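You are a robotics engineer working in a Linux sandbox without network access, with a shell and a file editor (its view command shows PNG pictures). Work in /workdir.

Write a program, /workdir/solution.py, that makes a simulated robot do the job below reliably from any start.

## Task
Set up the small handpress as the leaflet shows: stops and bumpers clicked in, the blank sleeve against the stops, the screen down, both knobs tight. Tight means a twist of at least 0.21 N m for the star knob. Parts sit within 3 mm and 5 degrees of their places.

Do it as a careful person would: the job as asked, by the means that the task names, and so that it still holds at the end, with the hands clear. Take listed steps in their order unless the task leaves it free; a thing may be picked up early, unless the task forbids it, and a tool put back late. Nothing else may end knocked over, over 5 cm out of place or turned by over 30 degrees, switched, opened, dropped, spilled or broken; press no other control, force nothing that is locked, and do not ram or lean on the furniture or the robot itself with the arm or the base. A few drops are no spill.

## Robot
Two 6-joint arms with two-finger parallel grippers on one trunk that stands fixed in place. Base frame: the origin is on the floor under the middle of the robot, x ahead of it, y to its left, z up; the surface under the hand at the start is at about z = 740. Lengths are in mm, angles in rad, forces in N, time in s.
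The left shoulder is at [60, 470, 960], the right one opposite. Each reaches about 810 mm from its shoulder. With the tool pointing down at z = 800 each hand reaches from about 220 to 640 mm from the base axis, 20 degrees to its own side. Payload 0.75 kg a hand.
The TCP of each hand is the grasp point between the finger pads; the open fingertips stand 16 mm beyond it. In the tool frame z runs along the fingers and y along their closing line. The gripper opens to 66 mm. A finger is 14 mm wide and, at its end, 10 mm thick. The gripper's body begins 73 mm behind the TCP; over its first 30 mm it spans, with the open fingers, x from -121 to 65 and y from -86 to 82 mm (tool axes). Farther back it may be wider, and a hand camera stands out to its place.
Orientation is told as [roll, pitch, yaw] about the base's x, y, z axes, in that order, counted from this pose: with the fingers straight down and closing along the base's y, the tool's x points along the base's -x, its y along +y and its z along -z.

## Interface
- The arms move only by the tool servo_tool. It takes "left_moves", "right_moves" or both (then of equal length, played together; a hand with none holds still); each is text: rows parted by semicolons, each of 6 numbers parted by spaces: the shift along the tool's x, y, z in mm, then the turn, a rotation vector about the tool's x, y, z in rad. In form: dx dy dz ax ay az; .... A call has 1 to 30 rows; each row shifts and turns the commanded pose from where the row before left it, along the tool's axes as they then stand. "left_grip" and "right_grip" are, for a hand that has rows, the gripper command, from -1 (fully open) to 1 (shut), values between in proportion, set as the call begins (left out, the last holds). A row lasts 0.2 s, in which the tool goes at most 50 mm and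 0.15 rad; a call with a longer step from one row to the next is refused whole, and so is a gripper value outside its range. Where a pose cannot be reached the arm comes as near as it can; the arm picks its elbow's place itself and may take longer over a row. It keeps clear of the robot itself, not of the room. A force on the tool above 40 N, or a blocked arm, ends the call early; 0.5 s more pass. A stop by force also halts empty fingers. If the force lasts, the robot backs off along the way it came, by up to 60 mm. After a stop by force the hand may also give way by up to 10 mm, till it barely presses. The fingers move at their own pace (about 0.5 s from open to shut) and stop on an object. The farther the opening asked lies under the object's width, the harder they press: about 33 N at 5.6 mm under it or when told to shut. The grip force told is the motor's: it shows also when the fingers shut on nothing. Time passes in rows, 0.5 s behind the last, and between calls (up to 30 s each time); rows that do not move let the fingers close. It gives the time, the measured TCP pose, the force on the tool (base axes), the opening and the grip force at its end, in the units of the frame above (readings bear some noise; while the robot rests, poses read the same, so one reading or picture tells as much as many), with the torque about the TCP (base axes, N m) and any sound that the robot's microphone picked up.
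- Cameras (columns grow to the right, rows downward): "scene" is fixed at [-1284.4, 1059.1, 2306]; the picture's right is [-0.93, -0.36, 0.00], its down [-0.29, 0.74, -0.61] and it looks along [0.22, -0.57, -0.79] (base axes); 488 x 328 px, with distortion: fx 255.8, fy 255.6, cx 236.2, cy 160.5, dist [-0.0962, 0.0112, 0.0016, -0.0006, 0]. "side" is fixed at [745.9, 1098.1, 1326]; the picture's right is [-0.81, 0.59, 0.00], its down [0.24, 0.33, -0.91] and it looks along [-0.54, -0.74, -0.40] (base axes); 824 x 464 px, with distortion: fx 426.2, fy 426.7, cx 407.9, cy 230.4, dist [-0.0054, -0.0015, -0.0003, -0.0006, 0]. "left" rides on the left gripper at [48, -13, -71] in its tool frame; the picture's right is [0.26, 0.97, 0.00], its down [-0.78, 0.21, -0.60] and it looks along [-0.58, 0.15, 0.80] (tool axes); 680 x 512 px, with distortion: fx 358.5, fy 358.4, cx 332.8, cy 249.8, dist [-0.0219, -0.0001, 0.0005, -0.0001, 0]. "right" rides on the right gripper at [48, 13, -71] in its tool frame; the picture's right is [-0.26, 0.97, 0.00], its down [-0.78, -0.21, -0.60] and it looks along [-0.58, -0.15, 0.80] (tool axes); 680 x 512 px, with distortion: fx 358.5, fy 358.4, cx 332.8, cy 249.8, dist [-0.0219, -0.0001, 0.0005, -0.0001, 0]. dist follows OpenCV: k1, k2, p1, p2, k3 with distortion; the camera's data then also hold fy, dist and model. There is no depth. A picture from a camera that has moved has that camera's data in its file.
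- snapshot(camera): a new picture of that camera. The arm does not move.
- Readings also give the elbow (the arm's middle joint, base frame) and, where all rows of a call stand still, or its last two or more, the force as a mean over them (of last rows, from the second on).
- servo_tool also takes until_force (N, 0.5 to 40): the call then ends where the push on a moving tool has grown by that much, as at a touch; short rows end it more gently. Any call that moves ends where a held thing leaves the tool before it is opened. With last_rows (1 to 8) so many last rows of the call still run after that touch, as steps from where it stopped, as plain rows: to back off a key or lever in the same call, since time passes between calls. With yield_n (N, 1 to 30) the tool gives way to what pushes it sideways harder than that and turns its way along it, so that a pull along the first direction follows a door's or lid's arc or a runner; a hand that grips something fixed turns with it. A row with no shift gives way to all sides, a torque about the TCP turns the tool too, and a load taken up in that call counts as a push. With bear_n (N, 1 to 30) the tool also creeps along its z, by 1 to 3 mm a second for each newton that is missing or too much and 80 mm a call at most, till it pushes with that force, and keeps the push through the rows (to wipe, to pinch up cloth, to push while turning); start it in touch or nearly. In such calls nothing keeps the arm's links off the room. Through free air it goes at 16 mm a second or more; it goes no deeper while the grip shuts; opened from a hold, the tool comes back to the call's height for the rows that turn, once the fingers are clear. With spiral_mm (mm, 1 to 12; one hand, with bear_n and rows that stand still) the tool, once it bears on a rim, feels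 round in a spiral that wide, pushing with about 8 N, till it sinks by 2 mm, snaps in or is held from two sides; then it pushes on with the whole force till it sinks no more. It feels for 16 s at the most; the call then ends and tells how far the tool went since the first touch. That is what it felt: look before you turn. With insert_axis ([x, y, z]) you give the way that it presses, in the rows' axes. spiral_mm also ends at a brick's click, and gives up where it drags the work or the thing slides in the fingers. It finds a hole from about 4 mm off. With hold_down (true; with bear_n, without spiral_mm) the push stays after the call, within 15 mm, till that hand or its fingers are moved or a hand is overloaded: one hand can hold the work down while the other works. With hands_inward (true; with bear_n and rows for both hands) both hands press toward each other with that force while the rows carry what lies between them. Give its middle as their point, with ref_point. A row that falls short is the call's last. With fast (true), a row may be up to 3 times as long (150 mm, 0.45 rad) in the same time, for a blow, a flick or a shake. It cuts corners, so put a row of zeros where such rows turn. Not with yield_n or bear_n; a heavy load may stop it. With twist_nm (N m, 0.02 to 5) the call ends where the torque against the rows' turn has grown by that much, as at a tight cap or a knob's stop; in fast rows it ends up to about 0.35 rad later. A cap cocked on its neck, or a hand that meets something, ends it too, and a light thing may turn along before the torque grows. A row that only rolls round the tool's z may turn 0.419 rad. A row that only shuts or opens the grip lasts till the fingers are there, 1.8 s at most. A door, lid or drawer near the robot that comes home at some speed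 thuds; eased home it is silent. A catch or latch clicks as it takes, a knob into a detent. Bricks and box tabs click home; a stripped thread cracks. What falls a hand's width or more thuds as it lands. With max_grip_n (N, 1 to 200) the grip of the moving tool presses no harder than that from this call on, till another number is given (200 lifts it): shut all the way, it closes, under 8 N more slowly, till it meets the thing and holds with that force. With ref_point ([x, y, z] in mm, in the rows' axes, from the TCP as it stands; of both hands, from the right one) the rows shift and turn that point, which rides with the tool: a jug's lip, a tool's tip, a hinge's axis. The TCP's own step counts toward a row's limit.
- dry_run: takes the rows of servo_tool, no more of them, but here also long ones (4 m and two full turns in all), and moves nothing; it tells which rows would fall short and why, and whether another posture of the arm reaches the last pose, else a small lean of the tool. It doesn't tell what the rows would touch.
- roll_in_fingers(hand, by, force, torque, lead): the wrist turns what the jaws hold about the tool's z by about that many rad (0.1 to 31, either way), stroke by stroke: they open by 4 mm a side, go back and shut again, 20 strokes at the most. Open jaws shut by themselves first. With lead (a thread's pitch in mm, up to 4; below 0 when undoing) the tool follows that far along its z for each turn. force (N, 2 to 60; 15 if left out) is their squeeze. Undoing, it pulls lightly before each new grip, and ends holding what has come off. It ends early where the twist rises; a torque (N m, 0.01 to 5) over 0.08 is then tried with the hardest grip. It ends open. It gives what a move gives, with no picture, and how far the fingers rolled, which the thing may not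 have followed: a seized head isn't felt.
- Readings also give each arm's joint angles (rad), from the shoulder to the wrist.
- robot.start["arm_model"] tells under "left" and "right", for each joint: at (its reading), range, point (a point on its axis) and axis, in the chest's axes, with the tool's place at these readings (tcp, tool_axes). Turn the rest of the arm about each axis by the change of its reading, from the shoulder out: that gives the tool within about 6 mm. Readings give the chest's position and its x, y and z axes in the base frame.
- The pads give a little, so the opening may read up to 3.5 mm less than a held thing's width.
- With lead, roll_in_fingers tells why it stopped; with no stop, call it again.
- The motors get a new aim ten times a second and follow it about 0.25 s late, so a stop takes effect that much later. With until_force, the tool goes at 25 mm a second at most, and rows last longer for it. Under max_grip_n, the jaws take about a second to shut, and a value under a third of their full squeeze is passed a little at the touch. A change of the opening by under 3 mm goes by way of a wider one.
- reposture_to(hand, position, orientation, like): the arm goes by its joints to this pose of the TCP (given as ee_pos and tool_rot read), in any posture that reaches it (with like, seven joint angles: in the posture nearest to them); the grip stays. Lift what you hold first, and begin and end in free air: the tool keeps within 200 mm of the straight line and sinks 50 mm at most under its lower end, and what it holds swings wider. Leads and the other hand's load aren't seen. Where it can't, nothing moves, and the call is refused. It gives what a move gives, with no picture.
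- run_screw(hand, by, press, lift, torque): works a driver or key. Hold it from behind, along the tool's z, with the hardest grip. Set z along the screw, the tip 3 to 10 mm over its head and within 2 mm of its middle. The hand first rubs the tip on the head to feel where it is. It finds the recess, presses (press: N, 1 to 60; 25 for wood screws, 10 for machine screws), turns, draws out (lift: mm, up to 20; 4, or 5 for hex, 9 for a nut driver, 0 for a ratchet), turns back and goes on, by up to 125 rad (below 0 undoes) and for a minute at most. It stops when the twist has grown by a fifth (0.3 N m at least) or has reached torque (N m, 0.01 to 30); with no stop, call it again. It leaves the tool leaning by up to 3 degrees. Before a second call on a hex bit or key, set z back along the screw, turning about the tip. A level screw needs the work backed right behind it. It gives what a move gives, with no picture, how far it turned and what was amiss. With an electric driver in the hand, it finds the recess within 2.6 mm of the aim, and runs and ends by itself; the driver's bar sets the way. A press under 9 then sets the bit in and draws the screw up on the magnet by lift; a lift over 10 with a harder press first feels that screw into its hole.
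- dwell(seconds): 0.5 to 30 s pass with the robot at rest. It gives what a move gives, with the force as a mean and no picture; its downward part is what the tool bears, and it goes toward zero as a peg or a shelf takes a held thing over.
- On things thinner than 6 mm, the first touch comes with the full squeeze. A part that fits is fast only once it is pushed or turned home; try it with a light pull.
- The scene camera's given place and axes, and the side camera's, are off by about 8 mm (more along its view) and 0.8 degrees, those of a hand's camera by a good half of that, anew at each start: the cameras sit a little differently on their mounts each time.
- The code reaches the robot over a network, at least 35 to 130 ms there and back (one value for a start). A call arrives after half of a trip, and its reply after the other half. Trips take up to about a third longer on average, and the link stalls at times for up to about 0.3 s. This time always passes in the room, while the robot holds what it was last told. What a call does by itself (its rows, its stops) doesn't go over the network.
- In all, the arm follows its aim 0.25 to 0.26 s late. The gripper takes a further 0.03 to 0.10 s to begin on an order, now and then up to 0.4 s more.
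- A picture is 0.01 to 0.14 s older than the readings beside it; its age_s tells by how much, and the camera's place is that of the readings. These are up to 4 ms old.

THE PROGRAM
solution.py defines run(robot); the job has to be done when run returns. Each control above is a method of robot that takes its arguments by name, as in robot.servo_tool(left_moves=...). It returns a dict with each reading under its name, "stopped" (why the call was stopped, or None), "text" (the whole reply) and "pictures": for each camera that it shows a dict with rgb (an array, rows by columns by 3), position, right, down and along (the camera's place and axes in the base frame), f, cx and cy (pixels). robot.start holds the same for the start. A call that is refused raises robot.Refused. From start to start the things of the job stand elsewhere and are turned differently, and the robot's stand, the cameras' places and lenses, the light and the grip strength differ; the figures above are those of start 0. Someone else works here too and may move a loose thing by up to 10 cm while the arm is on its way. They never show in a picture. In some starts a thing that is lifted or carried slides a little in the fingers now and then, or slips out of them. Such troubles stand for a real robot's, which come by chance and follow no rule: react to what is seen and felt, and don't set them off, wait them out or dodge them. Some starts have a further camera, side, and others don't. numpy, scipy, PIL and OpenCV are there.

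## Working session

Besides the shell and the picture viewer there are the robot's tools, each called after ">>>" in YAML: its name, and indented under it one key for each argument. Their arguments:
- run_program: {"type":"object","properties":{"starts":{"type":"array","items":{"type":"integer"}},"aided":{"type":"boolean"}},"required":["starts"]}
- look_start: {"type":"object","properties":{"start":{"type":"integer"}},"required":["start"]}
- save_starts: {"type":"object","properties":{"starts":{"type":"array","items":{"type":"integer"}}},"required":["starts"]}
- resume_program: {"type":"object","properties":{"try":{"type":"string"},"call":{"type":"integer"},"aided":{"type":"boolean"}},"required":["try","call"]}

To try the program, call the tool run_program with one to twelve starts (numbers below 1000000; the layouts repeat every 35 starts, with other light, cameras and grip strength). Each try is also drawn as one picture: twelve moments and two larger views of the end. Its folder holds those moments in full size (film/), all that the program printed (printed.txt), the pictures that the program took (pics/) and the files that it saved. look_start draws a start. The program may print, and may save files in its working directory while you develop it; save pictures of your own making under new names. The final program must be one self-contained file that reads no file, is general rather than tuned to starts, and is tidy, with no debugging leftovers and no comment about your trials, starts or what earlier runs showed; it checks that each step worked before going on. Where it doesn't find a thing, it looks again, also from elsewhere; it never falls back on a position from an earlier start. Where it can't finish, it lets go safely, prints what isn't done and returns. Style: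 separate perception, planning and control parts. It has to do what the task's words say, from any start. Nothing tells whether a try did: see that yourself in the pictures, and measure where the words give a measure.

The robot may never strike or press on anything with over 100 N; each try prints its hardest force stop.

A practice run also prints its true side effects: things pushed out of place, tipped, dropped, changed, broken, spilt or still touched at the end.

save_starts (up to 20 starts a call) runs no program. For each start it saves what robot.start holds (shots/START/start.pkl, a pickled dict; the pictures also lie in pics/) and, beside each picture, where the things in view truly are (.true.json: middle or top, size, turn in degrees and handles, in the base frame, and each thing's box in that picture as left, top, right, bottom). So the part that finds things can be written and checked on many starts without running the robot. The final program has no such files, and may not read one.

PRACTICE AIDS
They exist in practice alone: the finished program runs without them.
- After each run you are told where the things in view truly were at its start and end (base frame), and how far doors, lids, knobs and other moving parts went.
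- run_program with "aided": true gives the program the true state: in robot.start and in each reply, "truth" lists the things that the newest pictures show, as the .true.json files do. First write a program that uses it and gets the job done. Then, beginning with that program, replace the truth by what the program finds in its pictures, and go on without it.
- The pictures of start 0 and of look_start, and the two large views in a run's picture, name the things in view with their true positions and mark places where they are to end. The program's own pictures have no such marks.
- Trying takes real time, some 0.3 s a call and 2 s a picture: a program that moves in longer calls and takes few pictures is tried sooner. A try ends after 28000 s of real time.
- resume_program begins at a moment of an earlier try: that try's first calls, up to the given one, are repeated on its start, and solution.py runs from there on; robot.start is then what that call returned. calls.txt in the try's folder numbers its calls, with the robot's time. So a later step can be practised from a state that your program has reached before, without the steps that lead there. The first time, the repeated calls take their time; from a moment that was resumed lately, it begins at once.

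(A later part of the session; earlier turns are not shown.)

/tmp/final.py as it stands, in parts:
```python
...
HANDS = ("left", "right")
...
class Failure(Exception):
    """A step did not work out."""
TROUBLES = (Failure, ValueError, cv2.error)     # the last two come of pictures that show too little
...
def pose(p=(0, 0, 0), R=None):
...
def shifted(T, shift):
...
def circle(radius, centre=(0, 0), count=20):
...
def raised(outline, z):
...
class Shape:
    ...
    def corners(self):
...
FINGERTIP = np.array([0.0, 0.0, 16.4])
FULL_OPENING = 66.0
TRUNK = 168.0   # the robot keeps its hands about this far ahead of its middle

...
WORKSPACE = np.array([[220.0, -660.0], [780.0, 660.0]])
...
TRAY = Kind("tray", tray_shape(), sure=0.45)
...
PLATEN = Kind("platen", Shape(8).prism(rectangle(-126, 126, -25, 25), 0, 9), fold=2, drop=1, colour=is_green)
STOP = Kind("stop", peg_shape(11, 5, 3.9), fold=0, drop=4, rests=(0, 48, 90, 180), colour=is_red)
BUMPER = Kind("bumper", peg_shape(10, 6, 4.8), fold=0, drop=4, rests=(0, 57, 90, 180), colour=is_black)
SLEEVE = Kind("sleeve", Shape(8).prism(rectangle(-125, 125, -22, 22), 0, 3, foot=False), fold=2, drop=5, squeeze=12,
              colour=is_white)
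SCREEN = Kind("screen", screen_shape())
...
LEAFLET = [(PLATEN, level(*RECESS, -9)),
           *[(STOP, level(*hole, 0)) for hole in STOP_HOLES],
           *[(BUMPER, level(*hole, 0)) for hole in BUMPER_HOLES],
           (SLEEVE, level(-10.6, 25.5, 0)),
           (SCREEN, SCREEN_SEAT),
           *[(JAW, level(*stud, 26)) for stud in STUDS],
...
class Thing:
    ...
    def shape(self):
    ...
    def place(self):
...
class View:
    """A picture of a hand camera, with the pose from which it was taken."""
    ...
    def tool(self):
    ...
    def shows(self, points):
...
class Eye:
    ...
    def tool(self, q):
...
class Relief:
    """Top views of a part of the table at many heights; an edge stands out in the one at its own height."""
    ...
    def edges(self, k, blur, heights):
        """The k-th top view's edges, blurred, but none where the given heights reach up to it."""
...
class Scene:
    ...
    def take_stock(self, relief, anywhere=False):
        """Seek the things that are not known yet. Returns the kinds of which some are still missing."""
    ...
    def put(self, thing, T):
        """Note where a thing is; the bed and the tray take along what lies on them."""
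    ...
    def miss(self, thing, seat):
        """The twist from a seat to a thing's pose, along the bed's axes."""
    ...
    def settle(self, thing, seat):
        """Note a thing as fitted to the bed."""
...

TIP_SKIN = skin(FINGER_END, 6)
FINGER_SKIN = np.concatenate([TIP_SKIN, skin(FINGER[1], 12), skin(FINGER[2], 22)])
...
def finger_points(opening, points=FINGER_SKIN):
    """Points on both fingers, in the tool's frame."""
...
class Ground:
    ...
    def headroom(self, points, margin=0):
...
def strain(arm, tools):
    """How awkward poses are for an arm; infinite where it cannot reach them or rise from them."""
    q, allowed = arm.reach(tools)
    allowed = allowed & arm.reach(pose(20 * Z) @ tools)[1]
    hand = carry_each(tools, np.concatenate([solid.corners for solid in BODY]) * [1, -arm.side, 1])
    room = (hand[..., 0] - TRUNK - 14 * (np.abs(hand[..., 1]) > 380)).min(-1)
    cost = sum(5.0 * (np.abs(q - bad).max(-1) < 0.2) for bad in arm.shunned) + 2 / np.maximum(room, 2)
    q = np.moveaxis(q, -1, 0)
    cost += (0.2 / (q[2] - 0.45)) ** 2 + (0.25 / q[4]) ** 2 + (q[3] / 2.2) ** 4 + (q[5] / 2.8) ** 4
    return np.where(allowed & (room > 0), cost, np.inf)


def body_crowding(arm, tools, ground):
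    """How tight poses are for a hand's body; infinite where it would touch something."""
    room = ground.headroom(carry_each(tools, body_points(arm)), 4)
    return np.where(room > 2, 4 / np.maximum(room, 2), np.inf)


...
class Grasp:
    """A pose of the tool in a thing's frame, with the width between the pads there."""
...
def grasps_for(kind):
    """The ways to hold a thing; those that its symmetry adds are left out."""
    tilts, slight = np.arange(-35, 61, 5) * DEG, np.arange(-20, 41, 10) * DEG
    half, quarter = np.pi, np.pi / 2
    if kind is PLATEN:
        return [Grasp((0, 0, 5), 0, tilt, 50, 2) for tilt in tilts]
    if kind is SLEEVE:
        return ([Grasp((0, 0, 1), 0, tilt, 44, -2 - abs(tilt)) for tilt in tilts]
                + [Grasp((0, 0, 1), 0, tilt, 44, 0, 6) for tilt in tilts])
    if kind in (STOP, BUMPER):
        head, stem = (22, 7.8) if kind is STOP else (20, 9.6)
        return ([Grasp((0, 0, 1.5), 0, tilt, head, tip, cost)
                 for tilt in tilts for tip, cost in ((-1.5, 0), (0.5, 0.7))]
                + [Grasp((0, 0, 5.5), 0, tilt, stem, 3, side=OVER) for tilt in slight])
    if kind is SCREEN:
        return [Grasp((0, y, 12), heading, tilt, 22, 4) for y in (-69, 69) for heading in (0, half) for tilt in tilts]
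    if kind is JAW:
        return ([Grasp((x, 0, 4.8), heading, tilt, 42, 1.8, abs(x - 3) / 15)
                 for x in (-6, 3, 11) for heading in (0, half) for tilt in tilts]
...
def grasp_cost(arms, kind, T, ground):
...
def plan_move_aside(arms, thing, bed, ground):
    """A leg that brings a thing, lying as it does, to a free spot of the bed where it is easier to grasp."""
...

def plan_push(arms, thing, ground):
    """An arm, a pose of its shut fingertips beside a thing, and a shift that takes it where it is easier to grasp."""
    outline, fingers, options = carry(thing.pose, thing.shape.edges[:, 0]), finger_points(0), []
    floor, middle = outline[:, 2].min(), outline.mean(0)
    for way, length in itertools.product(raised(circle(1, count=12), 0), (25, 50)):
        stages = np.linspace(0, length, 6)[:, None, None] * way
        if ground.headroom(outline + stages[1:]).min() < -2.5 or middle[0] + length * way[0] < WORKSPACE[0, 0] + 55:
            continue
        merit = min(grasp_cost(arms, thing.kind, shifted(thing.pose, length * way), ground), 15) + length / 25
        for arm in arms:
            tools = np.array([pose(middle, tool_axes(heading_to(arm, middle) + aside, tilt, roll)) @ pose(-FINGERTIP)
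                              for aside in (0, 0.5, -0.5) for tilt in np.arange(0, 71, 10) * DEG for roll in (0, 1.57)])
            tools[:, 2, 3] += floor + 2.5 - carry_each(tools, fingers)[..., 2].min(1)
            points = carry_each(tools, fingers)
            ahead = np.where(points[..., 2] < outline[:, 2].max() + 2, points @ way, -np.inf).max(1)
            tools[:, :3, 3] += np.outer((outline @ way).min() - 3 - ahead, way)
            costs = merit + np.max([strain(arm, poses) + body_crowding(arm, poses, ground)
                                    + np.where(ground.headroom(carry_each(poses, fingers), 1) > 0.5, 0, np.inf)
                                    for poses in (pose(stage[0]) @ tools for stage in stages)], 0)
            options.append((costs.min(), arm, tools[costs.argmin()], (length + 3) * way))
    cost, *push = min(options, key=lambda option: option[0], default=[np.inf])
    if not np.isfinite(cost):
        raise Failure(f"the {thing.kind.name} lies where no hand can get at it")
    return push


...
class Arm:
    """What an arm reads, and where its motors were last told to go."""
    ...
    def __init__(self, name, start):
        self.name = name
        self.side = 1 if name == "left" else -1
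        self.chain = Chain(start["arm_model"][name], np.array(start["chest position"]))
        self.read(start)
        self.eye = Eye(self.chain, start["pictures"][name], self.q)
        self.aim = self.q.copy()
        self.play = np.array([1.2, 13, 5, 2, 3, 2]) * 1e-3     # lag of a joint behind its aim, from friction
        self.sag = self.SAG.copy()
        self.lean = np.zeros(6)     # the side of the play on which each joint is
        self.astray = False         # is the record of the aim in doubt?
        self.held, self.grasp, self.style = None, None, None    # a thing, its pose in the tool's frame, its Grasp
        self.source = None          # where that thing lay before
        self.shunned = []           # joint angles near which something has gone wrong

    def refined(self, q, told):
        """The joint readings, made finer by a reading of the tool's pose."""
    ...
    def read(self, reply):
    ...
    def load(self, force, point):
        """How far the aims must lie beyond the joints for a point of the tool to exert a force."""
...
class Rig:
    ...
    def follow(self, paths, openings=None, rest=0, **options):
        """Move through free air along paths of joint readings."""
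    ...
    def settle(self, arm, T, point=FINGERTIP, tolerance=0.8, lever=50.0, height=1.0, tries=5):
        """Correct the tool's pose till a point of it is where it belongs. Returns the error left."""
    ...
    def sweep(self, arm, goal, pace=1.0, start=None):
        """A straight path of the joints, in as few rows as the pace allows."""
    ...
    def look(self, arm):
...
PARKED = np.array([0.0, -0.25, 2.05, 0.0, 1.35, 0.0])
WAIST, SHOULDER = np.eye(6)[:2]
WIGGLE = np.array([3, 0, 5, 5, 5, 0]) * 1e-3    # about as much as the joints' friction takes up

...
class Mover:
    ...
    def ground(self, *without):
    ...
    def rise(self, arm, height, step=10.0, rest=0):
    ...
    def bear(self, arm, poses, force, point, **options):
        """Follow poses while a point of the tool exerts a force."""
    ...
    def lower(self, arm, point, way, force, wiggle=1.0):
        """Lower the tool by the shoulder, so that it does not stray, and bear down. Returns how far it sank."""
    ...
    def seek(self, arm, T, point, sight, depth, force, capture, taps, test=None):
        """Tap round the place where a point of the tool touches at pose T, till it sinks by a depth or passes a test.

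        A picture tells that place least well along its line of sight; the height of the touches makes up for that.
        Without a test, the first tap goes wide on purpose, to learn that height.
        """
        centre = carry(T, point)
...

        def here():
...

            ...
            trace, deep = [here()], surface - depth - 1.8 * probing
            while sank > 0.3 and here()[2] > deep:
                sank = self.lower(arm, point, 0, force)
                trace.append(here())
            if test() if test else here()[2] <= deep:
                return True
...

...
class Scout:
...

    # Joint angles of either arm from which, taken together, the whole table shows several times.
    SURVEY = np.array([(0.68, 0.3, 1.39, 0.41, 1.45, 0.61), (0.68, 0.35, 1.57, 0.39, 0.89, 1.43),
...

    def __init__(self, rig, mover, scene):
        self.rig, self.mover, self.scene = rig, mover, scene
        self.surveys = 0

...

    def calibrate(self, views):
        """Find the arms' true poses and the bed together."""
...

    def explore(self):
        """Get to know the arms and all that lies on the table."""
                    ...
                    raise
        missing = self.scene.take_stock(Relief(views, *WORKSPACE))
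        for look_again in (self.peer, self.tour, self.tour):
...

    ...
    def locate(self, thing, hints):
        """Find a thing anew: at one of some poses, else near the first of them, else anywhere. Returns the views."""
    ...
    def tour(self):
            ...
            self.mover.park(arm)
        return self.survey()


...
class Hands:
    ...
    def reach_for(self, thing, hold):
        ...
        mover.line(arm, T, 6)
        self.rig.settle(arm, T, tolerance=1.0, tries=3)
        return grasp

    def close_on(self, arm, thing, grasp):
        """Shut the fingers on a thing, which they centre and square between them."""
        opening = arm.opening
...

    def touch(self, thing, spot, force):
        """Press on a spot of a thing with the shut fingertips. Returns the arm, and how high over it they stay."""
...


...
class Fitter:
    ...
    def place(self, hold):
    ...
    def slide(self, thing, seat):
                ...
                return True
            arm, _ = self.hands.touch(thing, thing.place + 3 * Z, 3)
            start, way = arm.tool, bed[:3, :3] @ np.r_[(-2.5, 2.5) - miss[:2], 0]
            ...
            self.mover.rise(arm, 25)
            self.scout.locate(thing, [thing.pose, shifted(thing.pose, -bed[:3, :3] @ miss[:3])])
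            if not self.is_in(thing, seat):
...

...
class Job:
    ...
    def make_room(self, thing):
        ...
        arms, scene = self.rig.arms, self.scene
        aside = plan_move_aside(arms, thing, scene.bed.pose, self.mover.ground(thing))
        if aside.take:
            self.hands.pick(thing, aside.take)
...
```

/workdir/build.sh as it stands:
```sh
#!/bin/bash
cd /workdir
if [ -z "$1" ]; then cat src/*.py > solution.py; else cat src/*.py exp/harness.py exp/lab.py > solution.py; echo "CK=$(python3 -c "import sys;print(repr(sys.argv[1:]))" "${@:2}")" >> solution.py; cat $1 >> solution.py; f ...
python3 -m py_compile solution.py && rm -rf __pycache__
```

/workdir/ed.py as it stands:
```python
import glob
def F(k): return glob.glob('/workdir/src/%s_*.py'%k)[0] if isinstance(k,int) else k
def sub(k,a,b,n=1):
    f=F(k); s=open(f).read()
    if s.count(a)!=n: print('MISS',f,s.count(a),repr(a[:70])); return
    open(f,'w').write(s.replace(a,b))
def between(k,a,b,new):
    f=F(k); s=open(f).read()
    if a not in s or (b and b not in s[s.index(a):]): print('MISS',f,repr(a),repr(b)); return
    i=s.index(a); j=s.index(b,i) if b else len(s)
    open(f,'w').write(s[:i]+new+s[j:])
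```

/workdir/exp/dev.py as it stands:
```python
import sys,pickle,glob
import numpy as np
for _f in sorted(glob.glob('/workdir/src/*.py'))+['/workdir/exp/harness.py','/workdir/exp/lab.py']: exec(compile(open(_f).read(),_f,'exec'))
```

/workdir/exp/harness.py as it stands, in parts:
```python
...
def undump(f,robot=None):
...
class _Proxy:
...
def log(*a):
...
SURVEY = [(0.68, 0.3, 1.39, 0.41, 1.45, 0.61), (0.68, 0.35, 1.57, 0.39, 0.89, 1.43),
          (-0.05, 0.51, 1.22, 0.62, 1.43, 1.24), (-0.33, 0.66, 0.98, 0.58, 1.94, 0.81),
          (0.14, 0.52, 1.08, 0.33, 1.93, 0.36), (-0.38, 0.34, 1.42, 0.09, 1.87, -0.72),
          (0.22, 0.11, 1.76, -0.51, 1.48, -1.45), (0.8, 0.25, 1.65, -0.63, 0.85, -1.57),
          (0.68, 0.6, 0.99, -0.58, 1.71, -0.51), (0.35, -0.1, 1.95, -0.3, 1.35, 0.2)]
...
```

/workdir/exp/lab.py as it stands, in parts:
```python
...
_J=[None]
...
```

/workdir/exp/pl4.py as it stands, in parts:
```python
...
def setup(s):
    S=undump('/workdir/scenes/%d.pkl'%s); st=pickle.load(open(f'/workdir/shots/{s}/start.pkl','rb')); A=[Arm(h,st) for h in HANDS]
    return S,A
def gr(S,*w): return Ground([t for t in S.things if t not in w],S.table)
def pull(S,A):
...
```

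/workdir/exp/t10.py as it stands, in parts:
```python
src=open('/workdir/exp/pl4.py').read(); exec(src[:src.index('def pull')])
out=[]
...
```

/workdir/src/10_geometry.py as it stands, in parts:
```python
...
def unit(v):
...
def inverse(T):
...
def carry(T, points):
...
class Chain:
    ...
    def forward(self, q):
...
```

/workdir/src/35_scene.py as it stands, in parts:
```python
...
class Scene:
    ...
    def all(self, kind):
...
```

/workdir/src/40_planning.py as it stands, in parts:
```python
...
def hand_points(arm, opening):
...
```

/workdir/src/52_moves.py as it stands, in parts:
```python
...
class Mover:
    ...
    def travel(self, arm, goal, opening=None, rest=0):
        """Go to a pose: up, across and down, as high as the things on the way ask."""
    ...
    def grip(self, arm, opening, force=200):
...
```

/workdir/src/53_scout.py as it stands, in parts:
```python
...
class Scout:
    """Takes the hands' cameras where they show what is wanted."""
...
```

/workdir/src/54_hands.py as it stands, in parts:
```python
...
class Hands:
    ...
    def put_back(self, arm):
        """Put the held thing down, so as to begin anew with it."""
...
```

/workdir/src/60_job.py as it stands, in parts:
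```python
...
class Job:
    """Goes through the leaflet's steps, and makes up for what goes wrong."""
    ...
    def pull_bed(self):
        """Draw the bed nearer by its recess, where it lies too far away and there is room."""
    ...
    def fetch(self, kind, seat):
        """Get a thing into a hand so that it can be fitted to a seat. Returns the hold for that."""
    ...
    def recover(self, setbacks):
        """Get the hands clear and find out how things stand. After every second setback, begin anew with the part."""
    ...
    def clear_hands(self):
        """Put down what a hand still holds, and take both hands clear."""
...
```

```bash
cd /workdir; awk '$1<32 || ($1>=897 && $1<=925)' runs/056_start72/trace.txt | grep " r " | sed 's/| dq.*| lag/| lag/; s/| sag.*//' | cut -c1-100; ls runs/056_start72/pics | awk -F_ '$1>=903 && $1<=909' | grep png; cat > /tmp/w.py <<'E'
exec(open('/workdir/exp/dev.py').read())
st=pickle.load(open('/workdir/shots/2/start.pkl','rb')); A=[Arm(h,st) for h in HANDS]; a=A[1]
for q in [*Scout.SURVEY[[2,3,4,5]],np.array([-.19,.64,1.03,.63,1.86,1.62]),Scout.SURVEY[3]+[-.1,0,0,0,0,.5]]:
    T=a.chain.forward(q); P=carry(T,hand_points(a,66)); print(q,T[:3,3].round(),P.min(0).round(),P.max(0).round())
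E
python3 /tmp/w.py
```

```text
3 r  6 q  0.68  0.30  1.39  0.41  1.45  0.61 | lag   -0.7   -4.8    0.3    6.7   -5.9   -3.8 
6 r 10 q  0.68  0.35  1.57  0.39  0.89  1.43 | lag    0.3   -8.2    2.6   -1.1   -8.5    4.0 
9 r 10 q -0.05  0.51  1.22  0.62  1.43  1.24 | lag    0.6   -8.3   -9.3    9.2   -1.0   -6.6 
12 r  6 q -0.23  0.65  0.99  0.59  1.94  0.81 | lag -103.0    4.3  -22.6  -11.8    2.7   -5.9 
13 r  3 q -0.23  0.65  0.99  0.59  1.94  0.81 | lag -103.1    3.9  -22.0  -11.9    2.6   -6.0 
17 r  9 q  0.14  0.52  1.09  0.33  1.92  0.36 | lag   -0.4  -29.1   -5.8    3.7    3.1   -0.8 
20 r  8 q -0.20  0.31  1.41  0.12  1.88 -0.71 | lag -182.6   -0.5    3.3  -29.7   -7.8  -12.8 
25 r 15 q  0.22  0.10  1.76 -0.51  1.48 -1.45 | lag   -1.5  -23.6   -0.9   -2.7   -2.6   -1.8 
28 r 11 q  0.80  0.25  1.65 -0.63  0.86 -1.57 | lag   -2.9   -8.5   -8.3   -0.6   -7.7   -3.9 
31 r 14 q  0.68  0.60  0.99 -0.57  1.71 -0.51 | lag   -1.8   -8.0  -12.2   -1.7    1.4    7.2 
897 r 10 q  0.58  0.30  1.39  0.40  1.45  1.11 | lag   -1.7   -6.2  -10.8    8.4   -0.4    3.4 
900 r 10 q  0.58  0.35  1.58  0.39  0.88  1.93 | lag   -1.6   -5.3   -2.6   -0.6   -2.2    5.3 
903 r 10 q -0.15  0.51  1.22  0.62  1.43  1.74 | lag    1.6   -4.0  -15.8    9.3    4.7   -4.1 
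906 r  6 q -0.19  0.64  1.03  0.63  1.86  1.62 | lag -241.4   16.9  -60.7  -46.9   82.0 -317.1 
911 r 10 q  0.04  0.52  1.08  0.33  1.93  0.86 | lag    0.7  -36.4    3.2   -0.0    0.5   -5.4 
914 r  8 q -0.19  0.32  1.39  0.15  1.87 -0.11 | lag -290.5  -14.7   34.0  -58.5   -7.0 -116.8 
919 r 15 q  0.12  0.10  1.76 -0.50  1.48 -0.95 | lag    1.2  -23.7   -1.5   -6.0   -3.0   -7.2 
922 r 11 q  0.70  0.25  1.66 -0.63  0.85 -1.07 | lag   -4.0   -1.9  -19.5    0.1   -5.7   -5.9 
925 r 14 q  0.58  0.60  0.99 -0.57  1.70 -0.01 | lag   -2.7   -5.5  -19.9    1.0    7.9    6.3 
904_right.png
906_right.png
909_right.png
[-0.05  0.51  1.22  0.62  1.43  1.24] [ 562. -380.  982.] [ 465. -549.  958.] [ 652. -359. 1195.]
[-0.33  0.66  0.98  0.58  1.94  0.81] [ 517. -519.  989.] [ 438. -703.  963.] [ 631. -484. 1190.]
[0.14 0.52 1.08 0.33 1.93 0.36] [ 473. -351. 1007.] [ 443. -463.  982.] [ 633. -275. 1230.]
[-0.38  0.34  1.42  0.09  1.87 -0.72] [ 398. -587.  991.] [ 361. -703.  958.] [ 557. -513. 1216.]
[-0.19  0.64  1.03  0.63  1.86  1.62] [ 527. -445.  987.] [ 452. -620.  956.] [ 642. -427. 1192.]
[-0.43  0.66  0.98  0.58  1.94  1.31] [ 509. -564.  989.] [ 429. -740.  963.] [ 615. -548. 1193.]
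```

```bash
cd /workdir; python3 mont.py v/a.png 2 0.7 runs/056_start72/pics/906_right.png runs/056_start72/film/00*; cat > /tmp/w.py <<'E'
exec(open('/workdir/exp/dev.py').read())
import re
st=pickle.load(open('/workdir/shots/2/start.pkl','rb')); A=[Arm(h,st) for h in HANDS]
beds=[undump('/workdir/scenes/%d.pkl'%s) for s in range(35)]
print('bed y',sorted(set(int(round(S.bed.place[1],-1)) for S in beds)))
for S in beds[:0]: pass
print('tray edge - bed y',np.round([min(carry(t.pose,t.shape.corners())[:,1].min() for t in S.all(TRAY))-S.bed.place[1] for S in beds]).min(), 'outermost thing',np.round([min(t.place[1] for t in S.things)-S.bed.place[1] for S in beds]).min())
for d in sorted(glob.glob('/workdir/runs/05[56]_*')):
    s=int(d.split('start')[1]); by=beds[s%35].bed.place[1]; ev=[]; lo=1e9; hi=-1e9; xm=0
    for l in open(d+'/trace.txt'):
        p=l.split('|'); h=p[0].split(); a=A[h[1]=='r']; q=np.array(h[4:10],float); lag=np.array(re.findall(r'-?\d+\.\d',p[2]),float)
        P=carry(a.chain.forward(q),hand_points(a,66)[::2])
        if int(h[0])>34: lo=min(lo,P[:,1].min()); hi=max(hi,P[:,1].max()); xm=max(xm,P[:,0].max())
        if abs(lag[0])>55 and abs(P[:,1]).max()>540: ev.append('%s%s:%d@%d'%(h[0],h[1],lag[0],P[:,1].min()-by))
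    print(s,'bed %d'%by,'later: ymin-bed %d ymax %d xmax %d'%(lo-by,hi,xm),*ev[:6])
E
python3 /tmp/w.py
```

```text
bed y [-110, -100, -60, -50, -30, -10, 0, 10, 50, 100]
tray edge - bed y -493.0 outermost thing -498.0
37 bed 95 later: ymin-bed -747 ymax 717 xmax 717 12r:-103@-747 13r:-103@-747 20r:-183@-724 670l:-71@418 670r:-244@-715 678l:-106@408
44 bed -4 later: ymin-bed -610 ymax 561 xmax 712
47 bed -33 later: ymin-bed -641 ymax 560 xmax 741
50 bed -45 later: ymin-bed -725 ymax 771 xmax 726
53 bed 4 later: ymin-bed -656 ymax 561 xmax 733
57 bed -49 later: ymin-bed -690 ymax 739 xmax 689
62 bed 1 later: ymin-bed -592 ymax 561 xmax 746
69 bed 4 later: ymin-bed -566 ymax 558 xmax 715
38 bed -55 later: ymin-bed -632 ymax 560 xmax 773
39 bed -102 later: ymin-bed -501 ymax 561 xmax 775
40 bed 0 later: ymin-bed -565 ymax 561 xmax 672
41 bed 0 later: ymin-bed -564 ymax 558 xmax 677
43 bed -51 later: ymin-bed -545 ymax 563 xmax 724
45 bed 52 later: ymin-bed -731 ymax 739 xmax 679 18r:-76@-725 19r:-76@-725 800r:-146@-718 808r:-171@-719 862r:-84@-731 863r:-84@-731
48 bed 8 later: ymin-bed -596 ymax 561 xmax 715
49 bed -1 later: ymin-bed -584 ymax 561 xmax 680
52 bed -105 later: ymin-bed -509 ymax 558 xmax 701
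54 bed 52 later: ymin-bed -614 ymax 576 xmax 692 18r:-81@-727 19r:-80@-727
72 bed 95 later: ymin-bed -715 ymax 702 xmax 721 12r:-103@-747 13r:-103@-747 20r:-182@-724 906l:-75@415 906r:-241@-715 914l:-101@414
85 bed -45 later: ymin-bed -560 ymax 563 xmax 788
```

View /workdir/v/a.png

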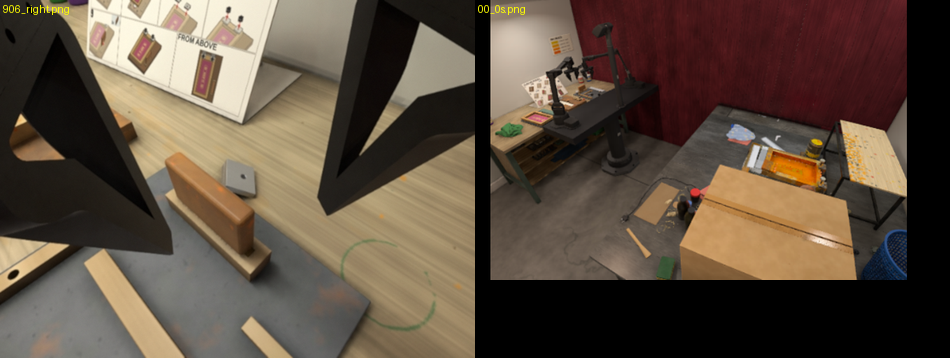

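```bash
cd /workdir; export OMP_NUM_THREADS=1 OPENBLAS_NUM_THREADS=1; cat > exp/sv.py <<'E'
exec(open('/workdir/exp/dev.py').read())
from scipy.optimize import minimize
st=pickle.load(open('/workdir/shots/2/start.pkl','rb')); A=[Arm(h,st) for h in HANDS]; a=A[1]; pic=st['pictures']['right']
def info(q):
    T=a.chain.forward(q); P=carry(T,hand_points(a,66)); C=T@a.eye.mount; at=C[:3,3]+C[:3,2]*(750-C[2,3])/C[2,2]
    return C[:3,3],at,P[:,1].min(),P[:,2].min(),P[:,0].max(),P[:,0].min()
G=np.array([(x,y,755.) for x in range(260,741,40) for y in range(-640,-199,40)])
def seen(q):
    v=View(a.eye,pic,np.array(q),66); d=G-v.origin; r=np.linalg.norm(d,axis=1)
    return v.shows(G)&(r<520)&(-d[:,2]/r>0.55)
def cover(Q): return sum(seen(q).astype(int) for q in Q).reshape(13,-1)
if __name__=='__main__':
    for q in Scout.SURVEY: print(q,*[np.round(x) for x in info(q)])
    print(cover(Scout.SURVEY).T)
    rng=np.random.default_rng(0); C=[]
    while len(C)<1500:
        q=np.round(rng.uniform([-.25,-.15,.9,-1.1,.7,-1.8],[.5,.7,2.0,1.1,1.95,1.8]),2); c,at,y,z,x1,x0=info(q)
        if y>-560 and 940<z<1000 and x1<670 and x0>200 and at[1]<-430 and 250<at[0]<720 and at[1]>-800: C.append((q,seen(q)))
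    keep=[q for k,q in enumerate(Scout.SURVEY) if k not in(3,5)]; base=cover(keep).ravel()
    S=np.array([s for q,s in C]).astype(int); w=(G[:,1]>-620)*1.0
    def merit(n): return (np.sqrt(np.minimum(n,4))*w).sum(-1)
    best=sorted(((merit(base+S[i]+S).max(),i,merit(base+S[i]+S).argmax()) for i in range(len(C))),reverse=True)[:8:2]
    print('old',merit(cover(Scout.SURVEY).ravel()))
    for m,i,j in best:
        print(round(m,1)); 
        for k in(i,j): print('  ',C[k][0],*[np.round(x) for x in info(C[k][0])])
    print(cover(keep+[C[best[0][1]][0],C[best[0][2]][0]]).T)
E
time python3 exp/sv.py
```

```text
[0.68 0.3  1.39 0.41 1.45 0.61] [ 327. -142. 1090.] [462. -90. 750.] -245.0 979.0 502.0 310.0
[0.68 0.35 1.57 0.39 0.89 1.43] [ 394.  -94. 1023.] [ 478. -135.  750.] -257.0 910.0 505.0 321.0
[-0.05  0.51  1.22  0.62  1.43  1.24] [ 561. -381. 1069.] [ 560. -389.  750.] -549.0 958.0 652.0 465.0
[-0.33  0.66  0.98  0.58  1.94  0.81] [ 523. -526. 1076.] [ 498. -507.  750.] -703.0 963.0 631.0 438.0
[0.14 0.52 1.08 0.33 1.93 0.36] [ 462. -352. 1093.] [ 513. -355.  750.] -463.0 982.0 633.0 443.0
[-0.38  0.34  1.42  0.09  1.87 -0.72] [ 381. -612. 1072.] [ 458. -514.  750.] -703.0 958.0 557.0 361.0
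[ 0.22  0.11  1.76 -0.51  1.48 -1.45] [ 421. -496. 1079.] [ 413. -463.  750.] -514.0 968.0 516.0 329.0
[ 0.8   0.25  1.65 -0.63  0.85 -1.57] [ 459. -203. 1061.] [505. -73. 750.] -267.0 954.0 502.0 291.0
[ 0.68  0.6   0.99 -0.58  1.71 -0.51] [ 459. -246. 1076.] [ 685. -245.  750.] -274.0 969.0 583.0 394.0
[ 0.35 -0.1   1.95 -0.3   1.35  0.2 ] [ 316. -398. 1056.] [ 584. -500.  750.] -493.0 962.0 489.0 294.0
[[1 2 3 3 4 3 3 2 2 4 4 2 1]
 [3 2 4 4 6 5 5 5 5 5 5 4 1]
 [3 4 3 4 5 5 5 5 5 5 6 6 2]
 [3 3 4 4 5 5 5 5 6 6 7 6 4]
 [3 4 4 5 5 5 5 5 5 7 6 6 3]
 [3 4 4 5 5 5 6 5 6 5 5 5 3]
 [4 5 4 5 5 5 6 6 5 5 5 4 3]
 [3 5 5 6 4 5 8 7 7 7 7 6 2]
 [3 6 6 6 7 7 8 8 6 7 7 5 3]
 [3 4 5 6 6 7 7 7 7 7 7 7 5]
 [3 4 5 4 6 5 5 7 6 7 6 6 5]
 [2 4 4 3 3 4 3 4 5 5 5 4 3]]
old 277.56581959330106
279.0
   [ 0.46  0.03  1.84 -0.82  1.51 -1.68] [ 422. -433. 1120.] [ 400. -521.  750.] -493.0 996.0 495.0 304.0
   [0.05 0.22 1.5  0.16 1.85 0.15] [ 384. -418. 1102.] [ 442. -446.  750.] -524.0 994.0 556.0 366.0
278.8
   [ 0.47  0.01  1.85 -0.57  1.62 -1.11] [ 363. -429. 1102.] [ 396. -438.  750.] -452.0 996.0 462.0 280.0
   [0.05 0.22 1.5  0.16 1.85 0.15] [ 384. -418. 1102.] [ 442. -446.  750.] -524.0 994.0 556.0 366.0
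278.7
   [ 0.11 -0.11  1.91 -0.41  1.58 -1.19] [ 334. -529. 1105.] [ 375. -482.  750.] -548.0 998.0 450.0 259.0
   [0.2  0.39 1.29 0.16 1.79 0.7 ] [ 440. -333. 1078.] [ 483. -448.  750.] -461.0 974.0 599.0 402.0
278.6
   [ 0.14 -0.1   1.9  -0.43  1.54 -1.35] [ 352. -524. 1104.] [ 372. -467.  750.] -541.0 996.0 453.0 273.0
   [0.05 0.22 1.5  0.16 1.85 0.15] [ 384. -418. 1102.] [ 442. -446.  750.] -524.0 994.0 556.0 366.0
[[2 3 4 3 4 3 3 2 3 4 4 1 0]
 [3 3 5 4 5 4 4 5 5 5 5 4 2]
 [3 4 4 4 4 5 5 5 5 5 6 6 2]
 [3 3 4 5 5 5 5 5 6 6 7 7 4]
 [3 4 4 5 5 5 4 4 5 7 7 7 4]
 [3 4 4 5 5 5 5 4 6 6 6 6 3]
 [4 5 4 5 5 5 5 5 5 6 6 4 4]
 [3 5 5 7 5 4 7 6 6 6 7 5 3]
 [3 6 6 7 8 7 7 7 5 6 6 5 3]
 [2 4 5 8 7 6 6 6 5 5 7 7 5]
 [2 4 5 5 6 5 5 7 6 6 5 5 4]
 [2 5 5 4 4 4 3 4 5 5 5 4 2]]
real	1m4.489s
user	0m55.683s
sys	0m8.755s
```

```bash
cd /workdir; grep -n -A12 "def reset" src/31_calib.py | cut -c1-140; sed -n '/^class Bundle/,$p' src/31_calib.py | grep -v '^$' | cut -c1-130 | awk 'NR<=22 || /def adjust/,/return/' | head -64
```

```text
17:    def reset(self):
18-        self.offsets = np.zeros(6)
19-        self.mount = self.mount_prior = self.told_mount
20-
21-    def tool(self, q):
22-        return self.chain.forward(q + self.offsets)
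23-
24-    def seat(self, views):
25-        """Find the camera's place from the open fingers, which stand still in its pictures."""
26-        view = views[0]
27-        grey = np.sort([cv2.cvtColor(v.rgb, cv2.COLOR_RGB2GRAY) for v in views], 0)[-2:].mean(0)
28-        bright = np.log(grey.astype(np.float32) + 15)
29-        line = np.concatenate([np.linspace(a, b, n + 2)[1:-1] for a, b, n in
class Bundle:
    """Joint offsets, camera seats, views and texture spots, adjusted together."""
    SCATTER = np.array([0.6] * 3 + [0.002] * 3)     # of a view about what the joints tell
    OFFSETS = np.array([0.02, 0.012, 0.015, 0.05, 0.05, 0.05])
    SEAT = np.array([0.4] * 3 + [0.006] * 3)
    def __init__(self, views, height):
        self.views = list(views)
        self.eyes = list(dict.fromkeys(view.eye for view in views))
        self.spots, self.sightings = find_tracks(views, height)
        self.error = np.inf
    def adjust(self, scales, shape=None, T=None, others=()):
        """Returns the refined pose T of a level shape, if one is given."""
        for scale in scales:
            eyes_at = 6 * len(self.views)
            shape_at = eyes_at + 12 * len(self.eyes)
            spots_at = shape_at + 6
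            blocks = []     # rows, their columns, and what they should come to
            def add(rows, columns, target):
                blocks.append((rows, np.broadcast_to(columns, rows.shape), target))
            errors = []
            for i, view in enumerate(self.views):
                own, eye = 6 * i + np.arange(6), view.eye
                sightings = self.sightings[self.sightings[:, 0] == i]
                index = sightings[:, 1].astype(int)
                points = self.spots[index]
                miss, slopes = sightings[:, 2:] - view.project(points), view.slopes(points)
                errors.append(np.linalg.norm(miss, axis=1))
                weight = 2 / np.sqrt(1 + (errors[-1] / scale) ** 2)
                columns = np.c_[np.tile(own, (len(index), 1)), spots_at + 3 * index[:, None] + np.arange(3)]
                for k in (0, 1):
                    rows = np.c_[-slopes[:, k], -np.cross(points - view.origin, slopes[:, k]), slopes[:, k]]
                    add(rows * weight[:, None], columns, miss[:, k] * weight)
                if shape is not None:
                    edges = Edges(view, shape, T, others)
                    found, weight = edges.search(max(2, round(2 * scale)))
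                    weight = np.sqrt(weight) / (1 + (found / (1.5 * scale)) ** 2)
                    add(np.c_[-edges.rows(view.origin), edges.rows(T[:3, 3])] * weight[:, None],
                        np.r_[own, shape_at + np.arange(6)], found * weight)
                tool = eye.tool(view.q)
                told, R = tool @ eye.mount, tool[:3, :3]
                seat = np.block([[R, np.cross(R.T, told[:3, 3] - carry(tool, FINGERTIP)).T], [0 * R, R]])
                rows = np.c_[np.eye(6), -eye.chain.jacobian(view.q + eye.offsets, told[:3, 3]), -seat]
                add(rows / self.SCATTER[:, None], np.r_[own, eyes_at + 12 * self.eyes.index(eye) + np.arange(12)],
                    twist_between(view.pose, told) / self.SCATTER)
            for i, eye in enumerate(self.eyes):
                back = eye.mount_prior @ inverse(eye.mount)
                slack = np.r_[self.OFFSETS, self.SEAT]
                add(1 / slack[:, None], eyes_at + 12 * i + np.arange(12)[:, None],
                    np.r_[-eye.offsets, carry(back, FINGERTIP) - FINGERTIP, rotvec(back)] / slack)
            damping = np.r_[[0.01] * 3, 1e5, 1e5, 1, np.full(self.spots.size, 0.01)]
            add(damping[:, None], shape_at + np.arange(len(damping))[:, None], 0 * damping)
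            widths = np.concatenate([np.full(len(rows), rows.shape[1]) for rows, _, _ in blocks])
            A = sparse.csr_matrix((np.concatenate([b[0].ravel() for b in blocks]),
                                   np.concatenate([b[1].ravel() for b in blocks]), np.r_[0, widths.cumsum()]))
            step = spsolve((A.T @ A).tocsc(), A.T @ np.concatenate([b[2] for b in blocks]),
                           permc_spec="MMD_AT_PLUS_A")
            for i, view in enumerate(self.views):
                view.pose = nudged(view.pose, step[6 * i:6 * i + 6])
            for i, eye in enumerate(self.eyes):
                offsets, shift, turn = np.split(step[eyes_at + 12 * i:][:12], [6, 9])
                eye.offsets = eye.offsets + offsets
                eye.mount = shifted(turned(eye.mount, turn, FINGERTIP), shift)
            if shape is not None:
                T = nudged(T, step[shape_at:spots_at])
```

```bash
cd /workdir; sed -n '/def seat/,/^def \|^class /p' src/31_calib.py | tail -8 | cut -c1-120; cat > /tmp/e4.py <<'E'
from ed import *
# keep clear of walls
sub(21,'''TRUNK = 168.0''','''SPAN = 680.0    # how far to either side of the press the hands may go, since a wall may stand at the table's end
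TRUNK = 168.0''')
sub(50,'''        self.shunned = []           # joint angles near which something has gone wrong
''','''        self.shunned = []           # joint angles near which something has gone wrong
        self.span = abs(self.chain.shoulder[1]) + 105   # how far to its own side the hand may go
''')
sub(40,'''    room = (hand[..., 0] - TRUNK - 14 * (np.abs(hand[..., 1]) > 380)).min(-1)
''','''    room = (hand[..., 0] - TRUNK - 14 * (np.abs(hand[..., 1]) > 380)).min(-1)
    allowed &= (arm.side * hand[..., 1]).max(-1) < arm.span
''')
sub(40,'''def body_crowding(''','''def within_span(arm, q):
    """Joint angles like q, but turned inward at the waist as far as the hand's room to the side asks."""
    while (arm.side * carry(arm.eye.tool(q), hand_points(arm, FULL_OPENING))[:, 1]).max() > arm.span:
        q = q + 0.02 * WAIST
    return q


def body_crowding(''')
sub(52,'''WAIST, SHOULDER = np.eye(6)[:2]
''','')
sub(40,'''TIP_SKIN = skin''','''WAIST, SHOULDER = np.eye(6)[:2]
TIP_SKIN = skin''')
between(53,'''    # Joint angles of either arm''','''    def __init__''','''    # Joint angles of either arm from which, taken together, the middle and the sides of the table show several times.
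    MIDDLE = np.array([(0.68, 0.3, 1.39, 0.41, 1.45, 0.61), (0.68, 0.35, 1.57, 0.39, 0.89, 1.43),
                       (-0.05, 0.51, 1.22, 0.62, 1.43, 1.24), (0.14, 0.52, 1.08, 0.33, 1.93, 0.36),
                       (0.68, 0.6, 0.99, -0.58, 1.71, -0.51), (0.8, 0.25, 1.65, -0.63, 0.85, -1.57),
                       (0.22, 0.11, 1.76, -0.51, 1.48, -1.45), (0.35, -0.1, 1.95, -0.3, 1.35, 0.2)])
    SIDES = np.array([(-0.38, 0.34, 1.42, 0.09, 1.87, -0.72), (-0.33, 0.66, 0.98, 0.58, 1.94, 0.81)])

''')
between(53,'''        self.surveys = 0''','''    def calibrate''','''        self.tours = 0

    def survey(self, postures, variant):
        """Pictures from some postures; each variant takes them from somewhat other places."""
        rig, views = self.rig, []
        arms = [arm for arm in rig.arms if not arm.held]
        for q in postures + np.array([-0.1, 0, 0, 0, 0, 0.5]) * (0, 1, 0.5, 1.5)[variant % 4]:
            paths = {arm: rig.sweep(arm, within_span(arm, q)) for arm in arms}
            rig.follow(paths, dict.fromkeys(arms, FULL_OPENING), rest=2)
            views += [rig.look(arm) for arm in arms]
        return views

''')
between(53,'''    def explore''','''        missing = self.scene.take_stock(Relief(views, *WORKSPACE))''','''    def calibrate_from(self, postures, views):
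        """Add pictures from some postures to a list, till they serve for the calibration."""
        for variant in range(3):
            views += self.survey(postures, variant)
            with contextlib.suppress(*TROUBLES):
                return self.calibrate(views)
        raise Failure("the pictures do not show the bed and the arms' true poses")

    def explore(self):
        """Get to know the arms and all that lies on the table."""
        views = []
        self.calibrate_from(self.MIDDLE, views)
        for arm in self.rig.arms:
            arm.span = max(SPAN + arm.side * self.scene.bed.place[1], arm.span)
        self.calibrate_from(self.SIDES, views)
''')
sub(53,'''        return self.survey()
''','''        self.tours += 1
        return self.survey(np.r_[self.MIDDLE, self.SIDES], self.tours)
''')
# wedged parts
sub(52,'''            while sank > 0.3 and here()[2] > deep:
                sank = self.lower(arm, point, 0, force)
                trace.append(here())
''','''            for more in (1, 2, 3):
                while sank > 0.3 and here()[2] > deep:
                    sank = self.lower(arm, point, 0, more * force)
                    trace.append(here())
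                wedged = heights and not test and here()[2] < max(heights) - 1.4
                sank = np.inf if wedged else 0.0
''')
sub(52,'''Without a test, the first tap goes wide on purpose, to learn that height.
''','''Without a test, the first tap goes wide on purpose, to learn that height; what sticks below it is pushed harder.
''')
# sleeve
between(40,'''        return ([Grasp((0, 0, 1), 0, tilt, 44, -2 - abs(tilt))''','''    if kind in (STOP, BUMPER):
        head''','''        return [Grasp((x, 0, 1), 0, tilt, 44, tip, cost + abs(x) / 15) for x in (0, -50, 50, -95, 95)
                for tilt in (slight if x else tilts) for tip, cost in ((-2 - abs(tilt), 0), (0, 6))]
''')
between(40,'''def plan_push''','''        for arm in arms:
            tools = np.array([pose(middle''','''def free_shifts(arms, thing, ground, lengths):
    """The directions and lengths by which a thing can slide, each with the cost of grasping it after that."""
    outline = carry(thing.pose, thing.shape.edges[:, 0])
    for way, length in itertools.product(raised(circle(1, count=12), 0), lengths):
        stages = outline + np.linspace(0, length, 6)[1:, None, None] * way
        if ground.headroom(stages).min() > -2.5 and stages[-1, :, 0].mean() > WORKSPACE[0, 0] + 55:
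            yield way, length, grasp_cost(arms, thing.kind, shifted(thing.pose, length * way), ground)


def plan_wipe(arms, thing, ground):
    """A shift after which a flat thing can be grasped; None if there is none."""
    options = [(cost + length / 25, length * way)
               for way, length, cost in free_shifts(arms, thing, ground, (12, 30, 60, 110, 160)) if np.isfinite(cost)]
    return min(options, key=lambda option: option[0])[1] if options else None


def plan_push(arms, thing, ground):
    """An arm, a pose of its shut fingertips beside a thing, and a shift that takes it where it is easier to grasp."""
    outline, fingers, options = carry(thing.pose, thing.shape.edges[:, 0]), finger_points(0), []
    floor, middle = outline[:, 2].min(), outline.mean(0)
    for way, length, cost in free_shifts(arms, thing, ground, (25, 50, 90)):
        stages, merit = np.linspace(0, length, 6)[:, None, None] * way, min(cost, 15) + length / 25
''')
sub(54,'''        self.rig.settle(arm, T, tolerance=1.0, tries=3)
        return grasp
''','''        self.rig.settle(arm, T, tolerance=1.0, tries=3)
        if thing.kind is SLEEVE and low < 1.5:      # too thin to be caught unless the fingertips touch down
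            mover.lower(arm, FINGERTIP, 2.0, 0.5, wiggle=0)
        return grasp
''')
sub(54,'''    def touch(self''','''    def wipe(self, thing, shift):
        """Slide a flat thing along under the fingertips."""
        arm, _ = self.touch(thing, thing.place + 3 * Z, 3)
        start, length = arm.tool, np.linalg.norm(shift)
        shares = np.r_[np.linspace(0, 1, int(length / 8) + 4)[1:], 1]
        self.mover.bear(arm, [shifted(start, share * shift) for share in shares], 2.5 * shift / length - 3 * Z, FINGERTIP)
        log("   slid", shift, arm.tool[:3, 3] - start[:3, 3])
        self.mover.rise(arm, 25)

    def touch(self''')
between(56,'''            arm, _ = self.hands.touch(thing, thing.place + 3 * Z, 3)''','''            self.scout.locate(thing, [thing.pose, shifted(thing.pose, -bed''','''            self.hands.wipe(thing, bed[:3, :3] @ np.r_[(-2.5, 2.5) - miss[:2], 0])
''')
sub(60,'''        aside = plan_move_aside(arms, thing, scene.bed.pose, self.mover.ground(thing))
''','''        if thing.kind is SLEEVE and (shift := plan_wipe(arms, thing, self.mover.ground(thing))) is not None:
            self.hands.wipe(thing, shift)
            return scene.put(thing, shifted(thing.pose, shift))
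        aside = plan_move_aside(arms, thing, scene.bed.pose, self.mover.ground(thing))
''')
E
python3 /tmp/e4.py; python3 final.py /tmp/final.py; grep -n "self.survey\|surveys" src/*.py
```

```text
            rise = sample(soft, places + width * outward / 2) - sample(soft, places - width * outward / 2)
            best = grid[rise.mean(1).argmax()]
        self.mount = self.mount_prior = shifted(self.mount, best)
        for v in views:
            v.pose, v.mask = self.tool(v.q) @ self.mount, None


def find_tracks(views, height):
LONG 122 self.mover.bear(arm, [shifted(start, share * shift) for share in shares], 2.5 * shift / length - 3 * Z, FINGERTIP)
unused in is_red {'light', 'yellow'}
unused in is_green {'light', 'yellow'}
unused in hold {'a', 'g'}
used once: []
undefined: set()
3148 lines
src/53_scout.py:47:            views += self.survey(postures, variant)
src/53_scout.py:125:        return self.survey(np.r_[self.MIDDLE, self.SIDES], self.tours)
```

```bash
cd /workdir; export OMP_NUM_THREADS=1 OPENBLAS_NUM_THREADS=1; cat > /tmp/e5.py <<'E'
from ed import *
sub(54,'''        shares = np.r_[np.linspace(0, 1, int(length / 8) + 4)[1:], 1]
        self.mover.bear(arm, [shifted(start, share * shift) for share in shares], 2.5 * shift / length - 3 * Z, FINGERTIP)
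''','''        poses = [shifted(start, share * shift) for share in (*np.linspace(0, 1, int(length / 8) + 4)[1:], 1)]
        self.mover.bear(arm, poses, 2.5 * unit(shift) - 3 * Z, FINGERTIP)
''')
sub('exp/pl4.py','''    return S,A
def gr''','''    for a in A: a.span=max(SPAN+a.side*S.bed.place[1],a.span)
    return S,A
def gr''')
E
python3 /tmp/e5.py; (python3 exp/pl4.py $(seq 0 2 34) > /tmp/p0.txt 2>&1 &  python3 exp/pl4.py $(seq 1 2 33) > /tmp/p1.txt 2>&1; wait); cat /tmp/p0.txt /tmp/p1.txt | grep -c "sq"; cat /tmp/p0.txt /tmp/p1.txt | grep "!\|Error\|GIVE" | sed 's/ \(pl\|st\|bu\|sc\|kn\)[0-9][^ ]*//g' | cut -c1-170; cat /tmp/p0.txt /tmp/p1.txt | grep -o " sl[^ ]*" | sort | uniq -c | tr '\n' ' '
```

```text
35
2: pull41 sl4s ja5s jaw![[ 693. -190.  745.] t25] tray[-63.   0.] ja11s sq1 8s
16: pull41 sl2 ja4s jaw![[ 679. -311.  744.] t14] tray[-41.   0.] ja5s sq1 7s
18: pull47 sl2 ja1 ja1 squeegee![[ 684. -293.  752.] t3] tray[-41.   0.] sq14h 6s
22: pull41 bumper![[ 569. -286.  759.] t90] aside3 sl1 ja4s ja12s sq1 5s
34: pull41 sl2 ja12s jaw![[ 659. -347.  742.] t14] tray[-41.   0.] ja4s sq0 8s
7: pull41 sl1 ja5s jaw![[ 673. -339.  746.] t12] tray[-41.   0.] ja5s sq0 7s
15: pull41 bumper![[ 568. -271.  756.] t57] aside2 sl1 ja13s jaw![[ 702. -385.  747.] t0] tray[-41.   0.] ja5s sq1 8s
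23: sl4s ja3s jaw![[ 679. -200.  744.] t14] tray[-41.   0.] ja6s sq1 6s
25: pull41 sl2 ja4s jaw![[ 667. -301.  743.] t14] tray[-41.   0.] ja4s sq0 8s
31: pull41 sl4s ja4s jaw![[ 651. -264.  747.] t0] tray[-41.   0.] ja9s sq1 8s
     12  sl1      15  sl2       1  sl3       7  sl4s 
```

```bash
cd /workdir; cat > exp/drop.py <<'E'
TESTS=[(SLEEVE,[(20,-152),(10,-124),(0,-60),(-10,-250)]),(PLATEN,[(0,158),(0,117),(0,55)]),(SCREEN,[(0,215),(0,110)])]
def run(robot):
    J=Job(_Proxy(robot)); _J[0]=J; J.scout.explore(); bed=J.scene.bed; J.pull_bed()
    for kind,spots in TESTS:
        seat=next(s for k,s in LEAFLET if k is kind); J.part=None; trouble=None
        for spot in spots+[None]:
            ok=False
            for n in range(4):
                try:
                    if trouble: J.recover(2*n+1)
                    hold=J.fetch(kind,seat); ok=True; break
                except TROUBLES as f: log('SETBACK',repr(f),J.rig.robot.n); trouble=f
            log('TEST',kind.name,'FETCHED' if ok else 'GAVEUP',J.rig.robot.n,'t %.0f'%J.rig.reply['t'],'next',spot)
            if not ok: J.clear_hands(); break
            arm=hold.arm; thing=arm.held
            try:
                if spot is None: J.hands.put_back(arm); J.clear_hands(); break
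                goal=shifted(hold.pose,np.r_[bed.place[:2]+spot-hold.pose[:2,3],0])
                pts=np.r_[carry(goal,thing.shape.edges[:,0]),carry(goal@inverse(arm.grasp),finger_points(66))]
                goal=shifted(goal,(8-J.mover.ground(thing).headroom(pts,2))*Z)
                J.mover.travel(arm,goal@inverse(arm.grasp),rest=1)
            except TROUBLES as f: log('carry failed',repr(f))
            arm.held=None; J.mover.grip(arm,66); trouble=True
E
./build.sh exp/drop.py
```

```text
(no output)
```

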